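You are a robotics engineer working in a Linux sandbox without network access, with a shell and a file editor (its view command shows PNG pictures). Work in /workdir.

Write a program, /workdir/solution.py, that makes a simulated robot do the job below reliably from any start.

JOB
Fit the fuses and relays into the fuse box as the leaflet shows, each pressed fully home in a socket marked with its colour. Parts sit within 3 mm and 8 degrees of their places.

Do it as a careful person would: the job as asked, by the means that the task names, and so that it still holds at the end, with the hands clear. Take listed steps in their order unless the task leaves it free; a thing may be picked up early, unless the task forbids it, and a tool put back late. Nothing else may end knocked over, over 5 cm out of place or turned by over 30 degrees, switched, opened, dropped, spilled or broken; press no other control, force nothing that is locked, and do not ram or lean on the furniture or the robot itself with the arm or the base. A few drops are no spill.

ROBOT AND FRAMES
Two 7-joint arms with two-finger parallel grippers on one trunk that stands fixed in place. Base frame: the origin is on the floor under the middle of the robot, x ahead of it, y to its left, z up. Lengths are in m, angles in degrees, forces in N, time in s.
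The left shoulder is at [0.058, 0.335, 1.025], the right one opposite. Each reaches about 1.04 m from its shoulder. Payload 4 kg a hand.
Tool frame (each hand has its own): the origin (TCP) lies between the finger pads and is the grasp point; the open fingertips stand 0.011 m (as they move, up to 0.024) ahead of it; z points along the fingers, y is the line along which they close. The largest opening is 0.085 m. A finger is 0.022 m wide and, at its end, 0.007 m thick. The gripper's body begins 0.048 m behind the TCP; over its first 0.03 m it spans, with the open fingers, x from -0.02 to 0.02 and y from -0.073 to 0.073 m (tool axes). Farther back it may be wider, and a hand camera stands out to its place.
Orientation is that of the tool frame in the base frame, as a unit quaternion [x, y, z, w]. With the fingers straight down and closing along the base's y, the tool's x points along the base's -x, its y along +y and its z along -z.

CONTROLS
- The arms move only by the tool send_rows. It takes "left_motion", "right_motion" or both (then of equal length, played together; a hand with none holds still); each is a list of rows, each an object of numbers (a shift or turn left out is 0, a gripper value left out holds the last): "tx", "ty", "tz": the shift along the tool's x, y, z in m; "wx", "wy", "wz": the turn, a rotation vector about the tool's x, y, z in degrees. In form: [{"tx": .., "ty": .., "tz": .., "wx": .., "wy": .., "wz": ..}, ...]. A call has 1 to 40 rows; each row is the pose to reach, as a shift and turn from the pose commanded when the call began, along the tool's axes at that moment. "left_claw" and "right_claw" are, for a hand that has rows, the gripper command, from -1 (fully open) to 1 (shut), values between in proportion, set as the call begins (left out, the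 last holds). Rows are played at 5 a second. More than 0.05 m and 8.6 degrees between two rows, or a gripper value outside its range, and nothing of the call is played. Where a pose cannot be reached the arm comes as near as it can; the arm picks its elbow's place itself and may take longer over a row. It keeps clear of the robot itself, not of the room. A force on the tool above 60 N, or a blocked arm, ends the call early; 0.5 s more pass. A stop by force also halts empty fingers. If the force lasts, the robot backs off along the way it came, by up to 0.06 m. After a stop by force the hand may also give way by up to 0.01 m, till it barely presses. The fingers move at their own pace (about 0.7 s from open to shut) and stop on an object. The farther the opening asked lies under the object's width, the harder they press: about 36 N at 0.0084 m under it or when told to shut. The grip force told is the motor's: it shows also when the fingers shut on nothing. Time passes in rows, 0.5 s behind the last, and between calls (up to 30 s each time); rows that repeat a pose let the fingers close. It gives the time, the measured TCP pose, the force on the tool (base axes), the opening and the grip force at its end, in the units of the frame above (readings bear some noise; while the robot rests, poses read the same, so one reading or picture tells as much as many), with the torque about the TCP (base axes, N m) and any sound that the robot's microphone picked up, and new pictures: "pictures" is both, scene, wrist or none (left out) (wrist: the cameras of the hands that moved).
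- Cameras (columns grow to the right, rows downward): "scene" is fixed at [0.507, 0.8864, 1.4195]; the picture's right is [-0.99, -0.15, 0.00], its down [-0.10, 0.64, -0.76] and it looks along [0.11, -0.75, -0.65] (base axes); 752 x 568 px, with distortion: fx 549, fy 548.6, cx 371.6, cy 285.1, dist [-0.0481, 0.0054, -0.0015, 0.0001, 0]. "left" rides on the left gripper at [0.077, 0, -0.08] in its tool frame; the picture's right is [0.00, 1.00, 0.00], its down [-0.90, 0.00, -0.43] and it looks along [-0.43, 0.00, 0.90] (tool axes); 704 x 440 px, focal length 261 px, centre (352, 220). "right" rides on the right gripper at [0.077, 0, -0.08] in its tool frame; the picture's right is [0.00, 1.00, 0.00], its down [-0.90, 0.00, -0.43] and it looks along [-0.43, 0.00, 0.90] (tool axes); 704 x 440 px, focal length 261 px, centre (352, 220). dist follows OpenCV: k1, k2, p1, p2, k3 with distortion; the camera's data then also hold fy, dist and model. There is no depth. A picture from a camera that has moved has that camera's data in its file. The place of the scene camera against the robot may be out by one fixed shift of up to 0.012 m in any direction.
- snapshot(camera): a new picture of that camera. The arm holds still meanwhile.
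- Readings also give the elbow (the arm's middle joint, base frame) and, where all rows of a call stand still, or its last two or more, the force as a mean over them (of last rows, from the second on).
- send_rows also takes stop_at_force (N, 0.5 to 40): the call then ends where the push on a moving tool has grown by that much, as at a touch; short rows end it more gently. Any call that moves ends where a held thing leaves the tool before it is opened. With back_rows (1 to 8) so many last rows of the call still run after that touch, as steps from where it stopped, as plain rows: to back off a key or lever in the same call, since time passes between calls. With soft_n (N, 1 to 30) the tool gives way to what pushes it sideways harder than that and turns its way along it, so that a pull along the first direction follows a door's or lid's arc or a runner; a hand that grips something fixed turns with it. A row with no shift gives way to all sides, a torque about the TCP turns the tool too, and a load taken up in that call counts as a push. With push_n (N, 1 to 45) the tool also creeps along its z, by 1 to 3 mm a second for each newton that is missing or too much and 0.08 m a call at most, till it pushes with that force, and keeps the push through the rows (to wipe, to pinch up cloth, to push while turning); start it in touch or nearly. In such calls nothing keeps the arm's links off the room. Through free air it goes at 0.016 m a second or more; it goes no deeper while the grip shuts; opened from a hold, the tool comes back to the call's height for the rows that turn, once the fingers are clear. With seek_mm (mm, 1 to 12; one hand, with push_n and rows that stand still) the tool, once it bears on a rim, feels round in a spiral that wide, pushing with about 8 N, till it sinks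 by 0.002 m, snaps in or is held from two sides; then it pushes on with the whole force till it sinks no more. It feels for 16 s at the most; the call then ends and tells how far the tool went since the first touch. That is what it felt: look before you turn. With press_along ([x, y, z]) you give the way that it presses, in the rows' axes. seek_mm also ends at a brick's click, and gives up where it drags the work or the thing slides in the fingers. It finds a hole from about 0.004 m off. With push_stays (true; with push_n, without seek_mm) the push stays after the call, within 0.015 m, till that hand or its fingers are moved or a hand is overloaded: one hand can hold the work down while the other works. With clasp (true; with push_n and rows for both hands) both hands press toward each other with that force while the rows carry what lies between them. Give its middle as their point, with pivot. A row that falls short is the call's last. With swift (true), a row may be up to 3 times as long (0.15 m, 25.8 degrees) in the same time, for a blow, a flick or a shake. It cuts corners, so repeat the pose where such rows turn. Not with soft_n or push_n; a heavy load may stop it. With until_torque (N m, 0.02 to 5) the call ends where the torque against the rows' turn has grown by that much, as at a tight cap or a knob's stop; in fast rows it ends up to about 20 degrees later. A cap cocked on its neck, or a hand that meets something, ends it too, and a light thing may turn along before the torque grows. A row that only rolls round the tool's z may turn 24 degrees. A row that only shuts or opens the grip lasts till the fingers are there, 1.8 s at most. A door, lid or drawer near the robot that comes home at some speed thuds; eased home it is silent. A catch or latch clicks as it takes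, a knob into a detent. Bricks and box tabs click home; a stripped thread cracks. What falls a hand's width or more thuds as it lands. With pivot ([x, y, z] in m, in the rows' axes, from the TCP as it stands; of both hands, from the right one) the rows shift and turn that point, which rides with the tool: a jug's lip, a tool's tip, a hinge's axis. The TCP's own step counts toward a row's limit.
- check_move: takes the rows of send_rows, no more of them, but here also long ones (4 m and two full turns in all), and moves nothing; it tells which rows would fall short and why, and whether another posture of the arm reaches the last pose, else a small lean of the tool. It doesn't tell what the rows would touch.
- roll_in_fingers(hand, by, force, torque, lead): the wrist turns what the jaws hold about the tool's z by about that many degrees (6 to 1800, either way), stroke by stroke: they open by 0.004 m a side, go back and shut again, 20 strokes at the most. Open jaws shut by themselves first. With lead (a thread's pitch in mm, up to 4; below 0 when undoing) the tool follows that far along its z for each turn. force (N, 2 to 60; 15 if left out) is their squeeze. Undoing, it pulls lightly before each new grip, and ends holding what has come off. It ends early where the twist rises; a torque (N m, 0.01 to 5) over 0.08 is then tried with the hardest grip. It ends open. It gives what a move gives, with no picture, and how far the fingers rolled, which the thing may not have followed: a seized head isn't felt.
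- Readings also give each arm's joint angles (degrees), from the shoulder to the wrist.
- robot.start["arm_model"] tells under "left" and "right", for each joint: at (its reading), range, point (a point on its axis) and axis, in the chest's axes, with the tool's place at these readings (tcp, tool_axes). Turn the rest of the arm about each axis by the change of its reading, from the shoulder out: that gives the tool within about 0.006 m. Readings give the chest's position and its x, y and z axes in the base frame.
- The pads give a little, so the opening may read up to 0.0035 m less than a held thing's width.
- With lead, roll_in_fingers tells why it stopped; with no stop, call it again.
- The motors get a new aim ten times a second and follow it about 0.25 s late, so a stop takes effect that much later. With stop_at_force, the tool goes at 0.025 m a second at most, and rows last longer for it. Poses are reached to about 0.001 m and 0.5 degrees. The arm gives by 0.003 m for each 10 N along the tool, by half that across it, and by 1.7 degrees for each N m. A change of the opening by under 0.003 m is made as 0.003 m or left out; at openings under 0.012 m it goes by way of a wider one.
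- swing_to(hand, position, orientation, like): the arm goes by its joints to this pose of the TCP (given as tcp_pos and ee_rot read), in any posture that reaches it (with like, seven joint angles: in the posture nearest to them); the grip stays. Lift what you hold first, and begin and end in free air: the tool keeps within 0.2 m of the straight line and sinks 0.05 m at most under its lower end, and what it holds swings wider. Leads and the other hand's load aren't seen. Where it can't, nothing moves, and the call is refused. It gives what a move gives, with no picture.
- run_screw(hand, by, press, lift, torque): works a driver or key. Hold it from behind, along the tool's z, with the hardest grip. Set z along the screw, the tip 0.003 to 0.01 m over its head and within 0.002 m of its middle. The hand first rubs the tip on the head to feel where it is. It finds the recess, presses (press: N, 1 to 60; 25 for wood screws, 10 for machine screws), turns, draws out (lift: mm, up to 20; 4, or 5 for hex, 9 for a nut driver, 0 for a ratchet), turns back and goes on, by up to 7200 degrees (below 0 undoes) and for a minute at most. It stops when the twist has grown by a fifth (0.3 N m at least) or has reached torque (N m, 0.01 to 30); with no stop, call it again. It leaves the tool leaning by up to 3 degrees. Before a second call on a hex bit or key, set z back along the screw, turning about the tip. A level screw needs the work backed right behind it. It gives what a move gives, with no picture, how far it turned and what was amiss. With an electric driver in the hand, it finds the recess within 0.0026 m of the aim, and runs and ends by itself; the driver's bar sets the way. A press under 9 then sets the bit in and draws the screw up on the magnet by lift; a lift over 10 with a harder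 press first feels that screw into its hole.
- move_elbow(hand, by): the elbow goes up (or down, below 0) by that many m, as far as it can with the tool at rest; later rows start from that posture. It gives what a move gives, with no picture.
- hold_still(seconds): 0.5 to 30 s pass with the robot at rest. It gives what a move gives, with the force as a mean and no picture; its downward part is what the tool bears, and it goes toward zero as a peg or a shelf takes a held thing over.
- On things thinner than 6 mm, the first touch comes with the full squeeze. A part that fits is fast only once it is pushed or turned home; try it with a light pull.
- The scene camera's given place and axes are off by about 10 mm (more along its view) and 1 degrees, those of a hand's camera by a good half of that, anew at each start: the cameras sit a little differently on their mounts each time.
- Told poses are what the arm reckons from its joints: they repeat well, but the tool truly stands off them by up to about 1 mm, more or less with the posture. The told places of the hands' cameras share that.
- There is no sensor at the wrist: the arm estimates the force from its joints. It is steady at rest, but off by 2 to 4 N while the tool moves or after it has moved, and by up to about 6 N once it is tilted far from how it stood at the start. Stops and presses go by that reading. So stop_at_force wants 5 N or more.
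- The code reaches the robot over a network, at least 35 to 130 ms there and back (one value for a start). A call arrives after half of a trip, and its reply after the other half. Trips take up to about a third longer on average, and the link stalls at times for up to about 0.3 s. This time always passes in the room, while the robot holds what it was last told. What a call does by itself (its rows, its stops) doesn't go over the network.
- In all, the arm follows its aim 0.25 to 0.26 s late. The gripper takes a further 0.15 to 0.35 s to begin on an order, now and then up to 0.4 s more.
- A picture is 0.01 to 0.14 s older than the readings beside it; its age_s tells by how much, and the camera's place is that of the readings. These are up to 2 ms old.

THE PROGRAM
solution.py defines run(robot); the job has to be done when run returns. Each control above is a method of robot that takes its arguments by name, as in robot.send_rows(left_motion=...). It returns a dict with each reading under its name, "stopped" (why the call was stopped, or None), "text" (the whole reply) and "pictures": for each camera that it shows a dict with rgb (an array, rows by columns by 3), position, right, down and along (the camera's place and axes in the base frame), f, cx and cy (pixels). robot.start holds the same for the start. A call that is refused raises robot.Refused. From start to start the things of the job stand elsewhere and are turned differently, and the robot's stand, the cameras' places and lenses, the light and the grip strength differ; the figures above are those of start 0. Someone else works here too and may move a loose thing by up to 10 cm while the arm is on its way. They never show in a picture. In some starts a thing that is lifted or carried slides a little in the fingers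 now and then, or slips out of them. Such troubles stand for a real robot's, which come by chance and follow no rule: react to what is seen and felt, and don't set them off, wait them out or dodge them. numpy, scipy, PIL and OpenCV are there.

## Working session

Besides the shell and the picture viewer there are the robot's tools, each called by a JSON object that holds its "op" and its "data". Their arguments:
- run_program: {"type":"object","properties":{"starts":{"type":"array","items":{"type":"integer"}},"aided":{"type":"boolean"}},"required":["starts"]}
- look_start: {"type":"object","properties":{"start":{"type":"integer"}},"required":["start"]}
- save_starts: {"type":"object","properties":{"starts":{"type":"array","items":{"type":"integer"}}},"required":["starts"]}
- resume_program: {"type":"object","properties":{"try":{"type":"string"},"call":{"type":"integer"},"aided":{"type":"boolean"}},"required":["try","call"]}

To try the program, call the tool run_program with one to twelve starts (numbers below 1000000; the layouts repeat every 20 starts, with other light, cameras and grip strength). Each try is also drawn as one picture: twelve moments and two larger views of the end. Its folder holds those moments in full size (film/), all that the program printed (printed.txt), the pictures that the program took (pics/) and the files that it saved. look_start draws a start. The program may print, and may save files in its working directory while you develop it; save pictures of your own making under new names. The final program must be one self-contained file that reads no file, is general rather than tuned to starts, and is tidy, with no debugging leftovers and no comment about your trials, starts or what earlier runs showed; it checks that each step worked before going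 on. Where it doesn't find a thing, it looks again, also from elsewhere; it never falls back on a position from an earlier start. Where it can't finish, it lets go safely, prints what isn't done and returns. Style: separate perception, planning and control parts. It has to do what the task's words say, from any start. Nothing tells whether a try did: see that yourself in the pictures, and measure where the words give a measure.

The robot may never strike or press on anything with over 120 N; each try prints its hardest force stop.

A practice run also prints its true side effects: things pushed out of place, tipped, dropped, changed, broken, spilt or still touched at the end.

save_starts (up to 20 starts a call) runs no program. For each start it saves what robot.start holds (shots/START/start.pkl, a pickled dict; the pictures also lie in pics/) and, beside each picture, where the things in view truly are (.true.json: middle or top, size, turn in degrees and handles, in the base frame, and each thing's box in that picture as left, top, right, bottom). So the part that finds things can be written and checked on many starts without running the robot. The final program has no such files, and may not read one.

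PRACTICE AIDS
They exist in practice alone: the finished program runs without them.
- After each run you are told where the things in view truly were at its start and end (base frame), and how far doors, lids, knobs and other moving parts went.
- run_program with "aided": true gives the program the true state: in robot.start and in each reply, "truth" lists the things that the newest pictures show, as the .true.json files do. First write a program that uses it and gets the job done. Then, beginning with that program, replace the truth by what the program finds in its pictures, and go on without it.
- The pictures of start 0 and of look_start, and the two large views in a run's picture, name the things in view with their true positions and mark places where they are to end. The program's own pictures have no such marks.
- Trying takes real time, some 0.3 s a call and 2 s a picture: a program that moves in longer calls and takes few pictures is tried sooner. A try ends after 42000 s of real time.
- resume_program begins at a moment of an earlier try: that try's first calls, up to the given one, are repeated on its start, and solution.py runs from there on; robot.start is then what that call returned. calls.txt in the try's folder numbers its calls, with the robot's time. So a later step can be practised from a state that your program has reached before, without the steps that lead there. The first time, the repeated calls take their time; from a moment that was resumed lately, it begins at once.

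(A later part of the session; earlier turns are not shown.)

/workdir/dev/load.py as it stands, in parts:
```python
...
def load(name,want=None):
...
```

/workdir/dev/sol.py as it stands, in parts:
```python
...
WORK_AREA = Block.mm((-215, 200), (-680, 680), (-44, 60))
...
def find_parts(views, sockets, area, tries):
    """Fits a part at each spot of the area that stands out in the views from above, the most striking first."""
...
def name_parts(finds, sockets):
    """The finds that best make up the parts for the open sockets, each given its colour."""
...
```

{"op": "run_program", "data": {"starts": [0,2,4,8,9,11,13,14,15,17]}}

```text
start 0: the program ran to its end; ended at 94 s after 96 calls; force stops 0; side effects: none; picture: runs/009_start0/film.png
truly, at the start (base frame, m): ten amp fuse middle [0.557, 0.112, 0.748], turned -102.0 degrees; fifteen amp fuse middle [0.713, 0.551, 0.743], turned 63.0 degrees; five amp fuse middle [0.714, 0.503, 0.743], turned -132.0 degrees; twenty amp fuse middle [0.815, 0.402, 0.748], turned 110.0 degrees; thirty amp fuse middle [0.689, 0.314, 0.748], turned 10.0 degrees; fifteen amp fuse middle [0.758, 0.232, 0.748], turned 116.0 degrees; ten amp fuse middle [0.805, 0.36, 0.748], turned 27.0 degrees; thirty amp fuse middle [0.613, 0.45, 0.748], turned 115.0 degrees; five amp fuse middle [0.635, 0.382, 0.748], turned 97.0 degrees; twenty amp fuse middle [0.788, 0.266, 0.748], turned 76.0 degrees; large forty amp fuse middle [0.732, -0.172, 0.749], turned -31.0 degrees; large sixty amp fuse middle [0.51, -0.2, 0.744], turned -11.0 degrees; large fifty amp fuse middle [0.798, -0.147, 0.749], turned 149.0 degrees; large forty amp fuse middle [0.65, -0.275, 0.749], turned 77.0 degrees; horn relay middle [0.562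, -0.14, 0.759], turned -167.0 degrees; fan relay middle [0.746, -0.279, 0.759], turned 166.0 degrees
truly, at the end (base frame, m): fifteen amp fuse middle [0.713, 0.551, 0.743], turned 63.0 degrees; five amp fuse middle [0.714, 0.503, 0.743], turned -132.0 degrees; twenty amp fuse middle [0.815, 0.402, 0.748], turned 110.0 degrees; thirty amp fuse middle [0.689, 0.314, 0.748], turned 10.0 degrees; fifteen amp fuse middle [0.758, 0.232, 0.748], turned 116.0 degrees; ten amp fuse middle [0.805, 0.36, 0.748], turned 27.0 degrees; thirty amp fuse middle [0.613, 0.45, 0.748], turned 115.0 degrees; five amp fuse middle [0.635, 0.382, 0.748], turned 97.0 degrees; twenty amp fuse middle [0.788, 0.266, 0.748], turned 76.0 degrees; large forty amp fuse middle [0.732, -0.172, 0.749], turned -31.0 degrees; large fifty amp fuse middle [0.798, -0.147, 0.749], turned 149.0 degrees; large forty amp fuse middle [0.65, -0.275, 0.749], turned 77.0 degrees; horn relay middle [0.562, -0.14, 0.759], turned -167.0 degrees; fan relay middle [0.746, -0.279, 0.759], turned 166.0 degrees; fog relay middle [0.574, -0.304, 0.759], turned -16.0 degrees
calls 96 cpu 7 wall 92 began Fri Jan  1 11:19:48 2027

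start 2: the program ran to its end; ended at 76 s after 90 calls; force stops 0; side effects: none; picture: runs/009_start2/film.png
truly, at the start (base frame, m): ten amp fuse middle [0.64, 0.371, 0.748], turned 165.0 degrees; fifteen amp fuse middle [0.518, 0.103, 0.743], turned -165.0 degrees; five amp fuse middle [0.694, 0.261, 0.748], turned -135.0 degrees; twenty amp fuse middle [0.513, 0.061, 0.743], turned -170.0 degrees; thirty amp fuse middle [0.642, 0.283, 0.748], turned -144.0 degrees; fifteen amp fuse middle [0.797, 0.364, 0.748], turned -114.0 degrees; ten amp fuse middle [0.683, 0.303, 0.748], turned 169.0 degrees; thirty amp fuse middle [0.809, 0.091, 0.748], turned 103.0 degrees; five amp fuse middle [0.73, 0.419, 0.748], turned 27.0 degrees; twenty amp fuse middle [0.656, 0.196, 0.748], turned 171.0 degrees; large forty amp fuse middle [0.776, -0.251, 0.749], turned 21.0 degrees; large sixty amp fuse middle [0.806, -0.053, 0.749], turned -5.0 degrees; large fifty amp fuse middle [0.558, -0.303, 0.749], turned 107.0 degrees; large forty amp fuse middle [0.728, -0.148, 0.749], turned -86.0 degrees; horn relay middle [0.632, -0.374, 0.759], turned 42.0 degrees; fan relay middle [0.742, -0.298, 0.759], turned 153.0 degrees
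truly, at the end (base frame, m): ten amp fuse middle [0.64, 0.371, 0.748], turned 165.0 degrees; fifteen amp fuse middle [0.518, 0.103, 0.743], turned -165.0 degrees; five amp fuse middle [0.694, 0.261, 0.748], turned -135.0 degrees; twenty amp fuse middle [0.513, 0.061, 0.743], turned -170.0 degrees; thirty amp fuse middle [0.642, 0.283, 0.748], turned -144.0 degrees; fifteen amp fuse middle [0.797, 0.364, 0.748], turned -114.0 degrees; ten amp fuse middle [0.683, 0.303, 0.748], turned 169.0 degrees; thirty amp fuse middle [0.809, 0.091, 0.748], turned 103.0 degrees; five amp fuse middle [0.73, 0.419, 0.748], turned 27.0 degrees; twenty amp fuse middle [0.656, 0.196, 0.748], turned 171.0 degrees; large forty amp fuse middle [0.776, -0.251, 0.749], turned 21.0 degrees; large sixty amp fuse middle [0.806, -0.053, 0.749], turned -5.0 degrees; large fifty amp fuse middle [0.558, -0.303, 0.749], turned 107.0 degrees; large forty amp fuse middle [0.728, -0.148, 0.749], turned -86.0 degrees; horn relay middle [0.632, -0.374, 0.759], turned 42.0 degrees; fan relay middle [0.742, -0.298, 0.759], turned 153.0 degrees
calls 90 cpu 6 wall 79 began Fri Jan  1 11:19:31 2027

start 4: the program ran to its end; ended at 79 s after 89 calls; force stops 0; side effects: none; picture: runs/009_start4/film.png
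truly, at the start (base frame, m): ten amp fuse middle [0.775, 0.292, 0.748], turned 159.0 degrees; fifteen amp fuse middle [0.557, 0.323, 0.748], turned 163.0 degrees; five amp fuse middle [0.557, 0.019, 0.748], turned 135.0 degrees; twenty amp fuse middle [0.793, 0.329, 0.748], turned 72.0 degrees; thirty amp fuse middle [0.785, 0.203, 0.748], turned -139.0 degrees; fifteen amp fuse middle [0.553, 0.062, 0.748], turned 67.0 degrees; ten amp fuse middle [0.707, 0.372, 0.748], turned 113.0 degrees; thirty amp fuse middle [0.758, 0.259, 0.748], turned 6.0 degrees; five amp fuse middle [0.686, 0.166, 0.748], turned -142.0 degrees; twenty amp fuse middle [0.545, 0.25, 0.748], turned 150.0 degrees; large forty amp fuse middle [0.698, -0.189, 0.749], turned -84.0 degrees; large sixty amp fuse middle [0.798, -0.252, 0.749], turned 134.0 degrees; large fifty amp fuse middle [0.641, -0.405, 0.749], turned 166.0 degrees; large forty amp fuse middle [0.573, -0.319, 0.749], turned 6.0 degrees; horn relay middle [0.793, -0.328, 0.759], turned -135.0 degrees; fan relay middle [0.748, -0.208, 0.759], turned -26.0 degrees
truly, at the end (base frame, m): ten amp fuse middle [0.775, 0.292, 0.748], turned 159.0 degrees; five amp fuse middle [0.557, 0.019, 0.748], turned 135.0 degrees; twenty amp fuse middle [0.793, 0.329, 0.748], turned 72.0 degrees; thirty amp fuse middle [0.785, 0.203, 0.748], turned -139.0 degrees; fifteen amp fuse middle [0.553, 0.062, 0.748], turned 67.0 degrees; ten amp fuse middle [0.707, 0.372, 0.748], turned 113.0 degrees; thirty amp fuse middle [0.758, 0.259, 0.748], turned 6.0 degrees; five amp fuse middle [0.686, 0.166, 0.748], turned -142.0 degrees; twenty amp fuse middle [0.545, 0.25, 0.748], turned 150.0 degrees; large forty amp fuse middle [0.698, -0.189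, 0.749], turned -84.0 degrees; large sixty amp fuse middle [0.798, -0.252, 0.749], turned 134.0 degrees; large fifty amp fuse middle [0.641, -0.405, 0.749], turned 166.0 degrees; large forty amp fuse middle [0.573, -0.319, 0.749], turned 6.0 degrees; horn relay middle [0.793, -0.328, 0.759], turned -135.0 degrees; fan relay middle [0.748, -0.208, 0.759], turned -26.0 degrees; fog relay middle [0.722, -0.273, 0.76], turned 49.0 degrees
calls 89 cpu 6 wall 80 began Fri Jan  1 11:19:28 2027

start 8: the program ran to its end; ended at 75 s after 83 calls; force stops 0; side effects: none; picture: runs/009_start8/film.png
truly, at the start (base frame, m): ten amp fuse middle [0.564, 0.467, 0.748], turned -90.0 degrees; fifteen amp fuse middle [0.793, 0.394, 0.748], turned 91.0 degrees; five amp fuse middle [0.824, 0.303, 0.748], turned -12.0 degrees; twenty amp fuse middle [0.785, 0.329, 0.748], turned -93.0 degrees; thirty amp fuse middle [0.556, 0.317, 0.748], turned -108.0 degrees; fifteen amp fuse middle [0.57, 0.423, 0.748], turned 115.0 degrees; ten amp fuse middle [0.668, 0.571, 0.748], turned -1.0 degrees; thirty amp fuse middle [0.626, 0.507, 0.748], turned -150.0 degrees; five amp fuse middle [0.752, 0.419, 0.748], turned -38.0 degrees; twenty amp fuse middle [0.787, 0.448, 0.748], turned 3.0 degrees; large forty amp fuse middle [0.766, -0.072, 0.749], turned -72.0 degrees; large sixty amp fuse middle [0.558, 0.251, 0.749], turned 160.0 degrees; large fifty amp fuse middle [0.753, -0.135, 0.749], turned -49.0 degrees; large forty amp fuse middle [0.559, 0.061, 0.749], turned 70.0 degrees; horn relay middle [0.728, -0.022, 0.759], turned 84.0 degrees; fan relay middle [0.816, -0.059, 0.759], turned -73.0 degrees
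truly, at the end (base frame, m): ten amp fuse middle [0.564, 0.467, 0.748], turned -90.0 degrees; fifteen amp fuse middle [0.793, 0.394, 0.748], turned 91.0 degrees; twenty amp fuse middle [0.785, 0.329, 0.748], turned -93.0 degrees; thirty amp fuse middle [0.556, 0.317, 0.748], turned -108.0 degrees; fifteen amp fuse middle [0.57, 0.423, 0.748], turned 115.0 degrees; ten amp fuse middle [0.668, 0.571, 0.748], turned -1.0 degrees; thirty amp fuse middle [0.626, 0.507, 0.748], turned -150.0 degrees; five amp fuse middle [0.752, 0.419, 0.748], turned -38.0 degrees; twenty amp fuse middle [0.787, 0.448, 0.748], turned 3.0 degrees; large forty amp fuse middle [0.766, -0.072, 0.749], turned -72.0 degrees; large sixty amp fuse middle [0.558, 0.251, 0.749], turned 160.0 degrees; large fifty amp fuse middle [0.753, -0.135, 0.749], turned -49.0 degrees; large forty amp fuse middle [0.559, 0.061, 0.749], turned 70.0 degrees; horn relay middle [0.728, -0.022, 0.759], turned 84.0 degrees; fan relay middle [0.816, -0.059, 0.759], turned -73.0 degrees; fog relay middle [0.748, -0.227, 0.759], turned 167.0 degrees
calls 83 cpu 6 wall 77 began Fri Jan  1 11:19:10 2027

start 9: the program ran to its end; ended at 84 s after 90 calls; force stops 0; side effects: none; picture: runs/009_start9/film.png
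truly, at the start (base frame, m): ten amp fuse middle [0.56, 0.354, 0.748], turned 154.0 degrees; fifteen amp fuse middle [0.689, 0.46, 0.748], turned -64.0 degrees; five amp fuse middle [0.787, 0.48, 0.748], turned -117.0 degrees; twenty amp fuse middle [0.504, 0.452, 0.743], turned 0.0 degrees; thirty amp fuse middle [0.549, 0.456, 0.748], turned -50.0 degrees; fifteen amp fuse middle [0.801, 0.379, 0.748], turned 56.0 degrees; ten amp fuse middle [0.758, 0.285, 0.748], turned 143.0 degrees; thirty amp fuse middle [0.569, 0.247, 0.748], turned 119.0 degrees; five amp fuse middle [0.639, 0.283, 0.748], turned -139.0 degrees; twenty amp fuse middle [0.793, 0.314, 0.748], turned 53.0 degrees; large forty amp fuse middle [0.745, -0.134, 0.749], turned 164.0 degrees; large sixty amp fuse middle [0.512, -0.071, 0.744], turned -98.0 degrees; large fifty amp fuse middle [0.634, -0.277, 0.749], turned 171.0 degrees; large forty amp fuse middle [0.72, -0.214, 0.749], turned -93.0 degrees; horn relay middle [0.81, -0.122, 0.759], turned 159.0 degrees; fan relay middle [0.563, -0.2, 0.759], turned -121.0 degrees
truly, at the end (base frame, m): ten amp fuse middle [0.56, 0.354, 0.748], turned 154.0 degrees; fifteen amp fuse middle [0.689, 0.46, 0.748], turned -64.0 degrees; five amp fuse middle [0.787, 0.48, 0.748], turned -117.0 degrees; twenty amp fuse middle [0.504, 0.452, 0.743], turned 0.0 degrees; thirty amp fuse middle [0.549, 0.456, 0.748], turned -50.0 degrees; fifteen amp fuse middle [0.801, 0.379, 0.748], turned 56.0 degrees; thirty amp fuse middle [0.569, 0.247, 0.748], turned 119.0 degrees; twenty amp fuse middle [0.793, 0.314, 0.748], turned 53.0 degrees; large forty amp fuse middle [0.745, -0.134, 0.749], turned 164.0 degrees; large sixty amp fuse middle [0.512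, -0.071, 0.744], turned -98.0 degrees; large fifty amp fuse middle [0.634, -0.277, 0.749], turned 171.0 degrees; large forty amp fuse middle [0.72, -0.214, 0.749], turned -93.0 degrees; horn relay middle [0.81, -0.122, 0.759], turned 159.0 degrees; fan relay middle [0.563, -0.2, 0.759], turned -121.0 degrees; fog relay middle [0.637, -0.076, 0.759], turned 91.0 degrees; pump relay middle [0.566, -0.255, 0.759], turned -3.0 degrees
calls 90 cpu 6 wall 88 began Fri Jan  1 11:19:09 2027

start 11: the program ran to its end; ended at 78 s after 84 calls; force stops 0; side effects: none; picture: runs/009_start11/film.png
truly, at the start (base frame, m): ten amp fuse middle [0.609, 0.182, 0.748], turned 5.0 degrees; fifteen amp fuse middle [0.623, 0.415, 0.748], turned 148.0 degrees; five amp fuse middle [0.821, 0.458, 0.748], turned 33.0 degrees; twenty amp fuse middle [0.656, 0.519, 0.748], turned -73.0 degrees; thirty amp fuse middle [0.709, 0.583, 0.743], turned 133.0 degrees; fifteen amp fuse middle [0.607, 0.271, 0.748], turned 126.0 degrees; ten amp fuse middle [0.569, 0.212, 0.743], turned 69.0 degrees; thirty amp fuse middle [0.744, 0.303, 0.748], turned 152.0 degrees; five amp fuse middle [0.758, 0.555, 0.743], turned 98.0 degrees; twenty amp fuse middle [0.691, 0.363, 0.748], turned -52.0 degrees; large forty amp fuse middle [0.691, -0.055, 0.749], turned 97.0 degrees; large sixty amp fuse middle [0.815, -0.18, 0.749], turned 174.0 degrees; large fifty amp fuse middle [0.701, -0.254, 0.749], turned 154.0 degrees; large forty amp fuse middle [0.618, -0.039, 0.749], turned 174.0 degrees; horn relay middle [0.565, -0.014, 0.754], turned -107.0 degrees; fan relay middle [0.6, -0.169, 0.759], turned 108.0 degrees
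truly, at the end (base frame, m): ten amp fuse middle [0.609, 0.182, 0.748], turned 5.0 degrees; fifteen amp fuse middle [0.623, 0.415, 0.748], turned 148.0 degrees; five amp fuse middle [0.821, 0.458, 0.748], turned 33.0 degrees; twenty amp fuse middle [0.656, 0.519, 0.748], turned -73.0 degrees; thirty amp fuse middle [0.709, 0.583, 0.743], turned 133.0 degrees; fifteen amp fuse middle [0.607, 0.271, 0.748], turned 126.0 degrees; ten amp fuse middle [0.569, 0.212, 0.743], turned 69.0 degrees; thirty amp fuse middle [0.744, 0.303, 0.748], turned 152.0 degrees; five amp fuse middle [0.758, 0.555, 0.743], turned 98.0 degrees; twenty amp fuse middle [0.691, 0.363, 0.748], turned -52.0 degrees; large forty amp fuse middle [0.691, -0.055, 0.749], turned 97.0 degrees; large sixty amp fuse middle [0.815, -0.18, 0.749], turned 174.0 degrees; large fifty amp fuse middle [0.701, -0.254, 0.749], turned 154.0 degrees; large forty amp fuse middle [0.618, -0.039, 0.749], turned 174.0 degrees; horn relay middle [0.565, -0.014, 0.754], turned -107.0 degrees; fan relay middle [0.6, -0.169, 0.759], turned 108.0 degrees
calls 84 cpu 6 wall 80 began Fri Jan  1 11:19:31 2027

start 13: the program ran to its end; ended at 76 s after 90 calls; force stops 0; side effects: none; picture: runs/009_start13/film.png
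truly, at the start (base frame, m): ten amp fuse middle [0.629, 0.058, 0.748], turned -169.0 degrees; fifteen amp fuse middle [0.702, 0.088, 0.748], turned 179.0 degrees; five amp fuse middle [0.56, 0.209, 0.748], turned -158.0 degrees; twenty amp fuse middle [0.582, 0.123, 0.748], turned 16.0 degrees; thirty amp fuse middle [0.638, 0.237, 0.748], turned -31.0 degrees; fifteen amp fuse middle [0.813, 0.028, 0.748], turned 103.0 degrees; ten amp fuse middle [0.735, 0.276, 0.748], turned 80.0 degrees; thirty amp fuse middle [0.504, 0.112, 0.743], turned 75.0 degrees; five amp fuse middle [0.821, 0.163, 0.748], turned 36.0 degrees; twenty amp fuse middle [0.755, 0.244, 0.748], turned 99.0 degrees; large forty amp fuse middle [0.761, -0.428, 0.749], turned -124.0 degrees; large sixty amp fuse middle [0.726, -0.435, 0.749], turned -99.0 degrees; large fifty amp fuse middle [0.641, -0.426, 0.749], turned -138.0 degrees; large forty amp fuse middle [0.781, -0.606, 0.744], turned -96.0 degrees; horn relay middle [0.76, -0.334, 0.759], turned 75.0 degrees; fan relay middle [0.561, -0.454, 0.759], turned 42.0 degrees
truly, at the end (base frame, m): ten amp fuse middle [0.629, 0.058, 0.748], turned -169.0 degrees; fifteen amp fuse middle [0.702, 0.088, 0.748], turned 179.0 degrees; five amp fuse middle [0.56, 0.209, 0.748], turned -158.0 degrees; twenty amp fuse middle [0.582, 0.123, 0.748], turned 16.0 degrees; thirty amp fuse middle [0.638, 0.237, 0.748], turned -31.0 degrees; fifteen amp fuse middle [0.813, 0.028, 0.748], turned 103.0 degrees; ten amp fuse middle [0.735, 0.276, 0.748], turned 80.0 degrees; thirty amp fuse middle [0.504, 0.112, 0.743], turned 75.0 degrees; five amp fuse middle [0.821, 0.163, 0.748], turned 36.0 degrees; twenty amp fuse middle [0.755, 0.244, 0.748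], turned 99.0 degrees; large forty amp fuse middle [0.761, -0.428, 0.749], turned -124.0 degrees; large sixty amp fuse middle [0.726, -0.435, 0.749], turned -99.0 degrees; large fifty amp fuse middle [0.641, -0.426, 0.749], turned -138.0 degrees; large forty amp fuse middle [0.781, -0.606, 0.744], turned -96.0 degrees; horn relay middle [0.76, -0.334, 0.759], turned 75.0 degrees; fan relay middle [0.561, -0.454, 0.759], turned 42.0 degrees
calls 90 cpu 6 wall 81 began Fri Jan  1 11:19:31 2027

start 14: the program ran to its end; ended at 89 s after 96 calls; force stops 0; side effects: none; picture: runs/009_start14/film.png
truly, at the start (base frame, m): ten amp fuse middle [0.76, 0.133, 0.748], turned 2.0 degrees; fifteen amp fuse middle [0.688, 0.159, 0.748], turned 155.0 degrees; five amp fuse middle [0.563, 0.057, 0.748], turned 32.0 degrees; twenty amp fuse middle [0.766, 0.198, 0.748], turned -163.0 degrees; thirty amp fuse middle [0.513, 0.014, 0.743], turned 68.0 degrees; fifteen amp fuse middle [0.779, 0.326, 0.748], turned 24.0 degrees; ten amp fuse middle [0.739, 0.422, 0.743], turned 19.0 degrees; thirty amp fuse middle [0.707, 0.213, 0.748], turned 4.0 degrees; five amp fuse middle [0.549, 0.374, 0.748], turned -21.0 degrees; twenty amp fuse middle [0.592, 0.374, 0.748], turned -174.0 degrees; large forty amp fuse middle [0.759, -0.308, 0.749], turned 162.0 degrees; large sixty amp fuse middle [0.68, -0.432, 0.749], turned 176.0 degrees; large fifty amp fuse middle [0.748, -0.205, 0.749], turned -139.0 degrees; large forty amp fuse middle [0.549, -0.051, 0.749], turned 86.0 degrees; horn relay middle [0.562, -0.261, 0.759], turned 91.0 degrees; fan relay middle [0.645, -0.303, 0.759], turned 107.0 degrees
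truly, at the end (base frame, m): ten amp fuse middle [0.76, 0.133, 0.748], turned 2.0 degrees; fifteen amp fuse middle [0.688, 0.159, 0.748], turned 155.0 degrees; five amp fuse middle [0.563, 0.057, 0.748], turned 32.0 degrees; twenty amp fuse middle [0.766, 0.198, 0.748], turned -163.0 degrees; thirty amp fuse middle [0.513, 0.014, 0.743], turned 68.0 degrees; fifteen amp fuse middle [0.779, 0.326, 0.748], turned 24.0 degrees; ten amp fuse middle [0.739, 0.422, 0.743], turned 19.0 degrees; thirty amp fuse middle [0.707, 0.213, 0.748], turned 4.0 degrees; five amp fuse middle [0.549, 0.374, 0.748], turned -21.0 degrees; twenty amp fuse middle [0.592, 0.374, 0.748], turned -174.0 degrees; large forty amp fuse middle [0.759, -0.308, 0.749], turned 162.0 degrees; large sixty amp fuse middle [0.68, -0.432, 0.749], turned 176.0 degrees; large fifty amp fuse middle [0.748, -0.205, 0.749], turned -139.0 degrees; large forty amp fuse middle [0.549, -0.051, 0.749], turned 86.0 degrees; horn relay middle [0.562, -0.261, 0.759], turned 91.0 degrees; fan relay middle [0.645, -0.303, 0.759], turned 107.0 degrees
calls 96 cpu 7 wall 94 began Fri Jan  1 11:19:10 2027

start 15: the program ran to its end; ended at 82 s after 90 calls; force stops 0; side effects: none; picture: runs/009_start15/film.png
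truly, at the start (base frame, m): ten amp fuse middle [0.58, 0.552, 0.743], turned 101.0 degrees; fifteen amp fuse middle [0.773, 0.457, 0.748], turned -48.0 degrees; five amp fuse middle [0.569, 0.346, 0.748], turned -19.0 degrees; twenty amp fuse middle [0.571, 0.485, 0.748], turned -170.0 degrees; thirty amp fuse middle [0.576, 0.287, 0.748], turned -80.0 degrees; fifteen amp fuse middle [0.545, 0.513, 0.748], turned 173.0 degrees; ten amp fuse middle [0.629, 0.328, 0.748], turned -98.0 degrees; thirty amp fuse middle [0.703, 0.488, 0.748], turned -160.0 degrees; five amp fuse middle [0.55, 0.47, 0.748], turned -176.0 degrees; twenty amp fuse middle [0.787, 0.428, 0.748], turned -55.0 degrees; large forty amp fuse middle [0.641, -0.274, 0.749], turned 107.0 degrees; large sixty amp fuse middle [0.556, -0.155, 0.749], turned -125.0 degrees; large fifty amp fuse middle [0.79, -0.118, 0.749], turned -67.0 degrees; large forty amp fuse middle [0.511, -0.048, 0.744], turned -174.0 degrees; horn relay middle [0.736, -0.082, 0.759], turned 38.0 degrees; fan relay middle [0.74, -0.172, 0.759], turned 76.0 degrees
truly, at the end (base frame, m): ten amp fuse middle [0.58, 0.552, 0.743], turned 101.0 degrees; fifteen amp fuse middle [0.773, 0.457, 0.748], turned -48.0 degrees; five amp fuse middle [0.569, 0.346, 0.748], turned -19.0 degrees; twenty amp fuse middle [0.571, 0.485, 0.748], turned -170.0 degrees; fifteen amp fuse middle [0.545, 0.513, 0.748], turned 173.0 degrees; thirty amp fuse middle [0.703, 0.488, 0.748], turned -160.0 degrees; five amp fuse middle [0.55, 0.47, 0.748], turned -176.0 degrees; twenty amp fuse middle [0.787, 0.428, 0.748], turned -55.0 degrees; large forty amp fuse middle [0.641, -0.274, 0.749], turned 107.0 degrees; large sixty amp fuse middle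 [0.556, -0.155, 0.749], turned -125.0 degrees; large fifty amp fuse middle [0.79, -0.118, 0.749], turned -67.0 degrees; large forty amp fuse middle [0.511, -0.048, 0.744], turned -174.0 degrees; horn relay middle [0.736, -0.082, 0.759], turned 38.0 degrees; fan relay middle [0.74, -0.172, 0.759], turned 76.0 degrees; fog relay middle [0.549, 0.164, 0.759], turned 102.0 degrees; pump relay middle [0.793, -0.33, 0.754], turned -80.0 degrees
calls 90 cpu 6 wall 83 began Fri Jan  1 11:19:50 2027

start 17: the program ran to its end; ended at 84 s after 96 calls; force stops 0; side effects: none; picture: runs/009_start17/film.png
truly, at the start (base frame, m): ten amp fuse middle [0.808, 0.036, 0.748], turned -27.0 degrees; fifteen amp fuse middle [0.569, 0.049, 0.748], turned -175.0 degrees; five amp fuse middle [0.694, 0.258, 0.748], turned -107.0 degrees; twenty amp fuse middle [0.55, 0.38, 0.748], turned -150.0 degrees; thirty amp fuse middle [0.628, 0.342, 0.748], turned -38.0 degrees; fifteen amp fuse middle [0.564, 0.336, 0.748], turned -55.0 degrees; ten amp fuse middle [0.695, 0.354, 0.748], turned 66.0 degrees; thirty amp fuse middle [0.579, 0.284, 0.748], turned -134.0 degrees; five amp fuse middle [0.563, 0.238, 0.748], turned 125.0 degrees; twenty amp fuse middle [0.767, 0.374, 0.748], turned -57.0 degrees; large forty amp fuse middle [0.55, -0.162, 0.749], turned -94.0 degrees; large sixty amp fuse middle [0.574, -0.301, 0.749], turned 108.0 degrees; large fifty amp fuse middle [0.636, -0.377, 0.744], turned 92.0 degrees; large forty amp fuse middle [0.584, -0.12, 0.749], turned 94.0 degrees; horn relay middle [0.557, -0.039, 0.759], turned -56.0 degrees; fan relay middle [0.537, -0.383, 0.754], turned -8.0 degrees
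truly, at the end (base frame, m): five amp fuse middle [0.694, 0.258, 0.748], turned -107.0 degrees; twenty amp fuse middle [0.55, 0.38, 0.748], turned -150.0 degrees; thirty amp fuse middle [0.628, 0.342, 0.748], turned -38.0 degrees; fifteen amp fuse middle [0.564, 0.336, 0.748], turned -55.0 degrees; ten amp fuse middle [0.695, 0.354, 0.748], turned 66.0 degrees; thirty amp fuse middle [0.579, 0.284, 0.748], turned -134.0 degrees; five amp fuse middle [0.563, 0.238, 0.748], turned 125.0 degrees; twenty amp fuse middle [0.767, 0.374, 0.748], turned -57.0 degrees; large forty amp fuse middle [0.55, -0.162, 0.749], turned -94.0 degrees; large fifty amp fuse middle [0.636, -0.377, 0.744], turned 92.0 degrees; large forty amp fuse middle [0.584, -0.12, 0.749], turned 94.0 degrees; fan relay middle [0.537, -0.383, 0.754], turned -8.0 degrees; fog relay middle [0.727, -0.189, 0.759], turned 87.0 degrees; pump relay middle [0.765, -0.271, 0.759], turned 132.0 degrees
calls 96 cpu 7 wall 89 began Fri Jan  1 11:19:11 2027
```

```bash
cd /workdir && (python3 dev/ev.py 009 0 2 4 8 9 > /tmp/a.txt 2>&1 & python3 dev/ev.py 009 11 13 14 15 17 > /tmp/b.txt 2>&1; wait); cat /tmp/a.txt /tmp/b.txt; cat dev/stats.py
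```

```text
start 0 parts 18 seeds 45 time 31.6 minq 0.57 extras [('fuse', [-152.0, -202.0, -29.0], 0.72), ('fuse', [-82.0, 194.0, -26.0], 0.46), ('fuse', [178.0, 398.0, -40.0], 0.47)]
start 2 parts 18 seeds 43 time 27.5 minq 0.61 extras [('large fuse', [88.0, 94.0, -16.0], 0.47), ('fuse', [-73.0, -189.0, -30.0], 0.53), ('large fuse', [90.0, 117.0, -15.0], 0.52), ('large fuse', [-91.0, -204.0, -24.0], 0.47), ('fuse', [-92.0, 101.0, -28.0], 0.49), ('fuse', [177.0, -393.0, -34.0], 0.46), ('fuse', [176.0, 395.0, -35.0], 0.53), ('fuse', [-92.0, -105.0, -27.0], 0.51)]
start 4 parts 18 seeds 44 time 28.1 minq 0.58 extras [('fuse', [-83.0, -189.0, -31.0], 0.51), ('fuse', [-92.0, -126.0, -30.0], 0.51)]
start 8 parts 18 seeds 44 time 25.6 minq 0.62 extras [('fuse', [-155.0, -208.0, -29.0], 0.46), ('fuse', [-92.0, -126.0, -29.0], 0.52), ('fuse', [-88.0, -113.0, -33.0], 0.46)]
start 9 parts 18 seeds 44 time 23.0 minq 0.61 extras [('fuse', [-10.0, -189.0, -31.0], 0.6), ('fuse', [-154.0, -384.0, -30.0], 0.46), ('large fuse', [-142.0, -304.0, -25.0], 0.5), ('fuse', [205.0, -166.0, -32.0], 0.52), ('fuse', [-92.0, -126.0, -30.0], 0.52), ('fuse', [207.0, -181.0, -31.0], 0.45), ('fuse', [-95.0, 125.0, -36.0], 0.48)]
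start 11 parts 18 seeds 44 time 29.2 minq 0.73 extras [('fuse', [-83.0, -189.0, -31.0], 0.58), ('large fuse', [-157.0, -165.0, -29.0], 0.46), ('large fuse', [89.0, 95.0, -16.0], 0.47), ('large fuse', [-161.0, -104.0, -30.0], 0.46), ('fuse', [-154.0, 399.0, -30.0], 0.46), ('fuse', [178.0, -398.0, -34.0], 0.57), ('fuse', [-96.0, 125.0, -30.0], 0.5), ('fuse', [176.0, 397.0, -33.0], 0.51), ('fuse', [-92.0, 103.0, -27.0], 0.47), ('fuse', [-96.0, -127.0, -27.0], 0.47), ('fuse', [-91.0, -103.0, -30.0], 0.47), ('fuse', [-101.0, -162.0, -29.0], 0.45)]
start 13 parts 18 seeds 43 time 26.0 minq 0.65 extras [('fuse', [-155.0, -336.0, -30.0], 0.52), ('large fuse', [-157.0, -282.0, -25.0], 0.49), ('fuse', [-155.0, -363.0, -35.0], 0.46), ('fuse', [-152.0, -396.0, -26.0], 0.5), ('large fuse', [91.0, 96.0, -28.0], 0.54), ('fuse', [21.0, -293.0, -31.0], 0.52), ('fuse', [-164.0, -400.0, -34.0], 0.47), ('fuse', [-92.0, -126.0, -30.0], 0.53), ('fuse', [-91.0, -109.0, -30.0], 0.49)]
start 14 parts 18 seeds 45 time 31.6 minq 0.57 extras []
start 15 parts 18 seeds 43 time 24.0 minq 0.60 extras [('fuse', [174.0, -397.0, -29.0], 0.47), ('fuse', [88.0, 103.0, -29.0], 0.46), ('fuse', [212.0, 104.0, -31.0], 0.46), ('fuse', [-92.0, -98.0, -28.0], 0.45), ('fuse', [177.0, 398.0, -34.0], 0.51), ('fuse', [-92.0, -125.0, -31.0], 0.52)]
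start 17 parts 18 seeds 44 time 22.7 minq 0.63 extras [('large fuse', [-157.0, -216.0, -22.0], 0.5), ('large fuse', [-155.0, -402.0, -25.0], 0.47), ('fuse', [-155.0, -196.0, -28.0], 0.46), ('fuse', [-83.0, -189.0, -31.0], 0.58), ('fuse', [15.0, -300.0, -31.0], 0.46), ('large fuse', [91.0, -109.0, -18.0], 0.47), ('fuse', [91.0, -131.0, -32.0], 0.46), ('fuse', [-121.0, -196.0, -26.0], 0.46)]
import pickle,numpy as np,collections,sys
np.set_printoptions(suppress=True,linewidth=200,precision=2)
S=sum([pickle.load(open(f'/tmp/stats{k}.pkl','rb')) for k in sys.argv[1:]],[])
G=collections.defaultdict(list)
for s in S: G[s[1],s[2]].append(s[3:])
for k in sorted(G):
    a=np.array(G[k]); print(k,len(a),'min',a.min(0),'med',np.median(a,0),'max',a.max(0))
```

```bash
cd /workdir && python3 dev/stats.py 0 11; cat > dev/cache.py <<'E'
import sys; sys.path.insert(0,'/workdir/dev')
from load import *
for name in sys.argv[1:]:
    job,V=load(name); V=[v for v in V if v.tag=='survey'][:16]
    F=find_parts(V,job.sockets,WORK_AREA,45); P=name_parts(F,job.sockets)
    s=name.split('start')[1]
    pickle.dump(dict(name=name,parts=[(p.kind.name,p.frame,p.quality,p.paint,p.colour) for p in P],extras=[(p.kind.name,p.frame,p.quality,p.paint) for p in F if p not in P]),open(f'/workdir/dev/cache/{s}.pkl','wb'))
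E
mkdir -p dev/cache; (OMP_NUM_THREADS=1 python3 dev/cache.py $(cd runs; ls -d 008_*) & OMP_NUM_THREADS=1 python3 dev/cache.py $(cd runs; ls -d 009_*); wait); ls dev/cache
```

```text
('fuse', 'blue') 20 min [   0.6  -155.44    0.41] med [   0.77 -149.18    0.58] max [   0.85 -138.9     0.67]
('fuse', 'green') 20 min [  0.65 130.36   0.45] med [  0.77 132.32   0.54] max [  0.86 135.07   0.6 ]
('fuse', 'red') 20 min [0.66 0.19 0.55] med [0.75 1.48 0.7 ] max [0.9  4.16 0.77]
('fuse', 'tan') 20 min [ 0.61 32.04  0.3 ] med [ 0.76 36.29  0.41] max [ 0.84 42.52  0.51]
('fuse', 'yellow') 20 min [ 0.64 43.48  0.43] med [ 0.75 48.08  0.64] max [ 0.84 59.76  0.75]
('large fuse', 'blue') 10 min [   0.64 -151.81    0.58] med [   0.75 -144.64    0.64] max [   0.84 -139.28    0.69]
('large fuse', 'orange') 20 min [ 0.63 17.53  0.56] med [ 0.74 21.05  0.7 ] max [ 0.87 31.95  0.79]
('large fuse', 'red') 10 min [0.61 0.1  0.67] med [0.73 1.14 0.76] max [0.8  1.67 0.8 ]
('relay', 'green') 10 min [  0.57 125.93   0.47] med [  0.68 129.32   0.52] max [  0.79 133.19   0.59]
('relay', 'grey') 10 min [   0.57 -146.3     0.01] med [  0.64 -24.59   0.03] max [ 0.74 40.97  0.06]
('relay', 'purple') 10 min [   0.59 -103.13    0.44] med [   0.69 -100.63    0.51] max [  0.75 -96.17   0.57]
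('relay', 'yellow') 10 min [ 0.61 43.09  0.68] med [ 0.66 43.9   0.73] max [ 0.79 47.52  0.75]
0.pkl
1.pkl
10.pkl
11.pkl
12.pkl
13.pkl
14.pkl
15.pkl
16.pkl
17.pkl
18.pkl
19.pkl
2.pkl
3.pkl
4.pkl
5.pkl
6.pkl
7.pkl
8.pkl
9.pkl
```

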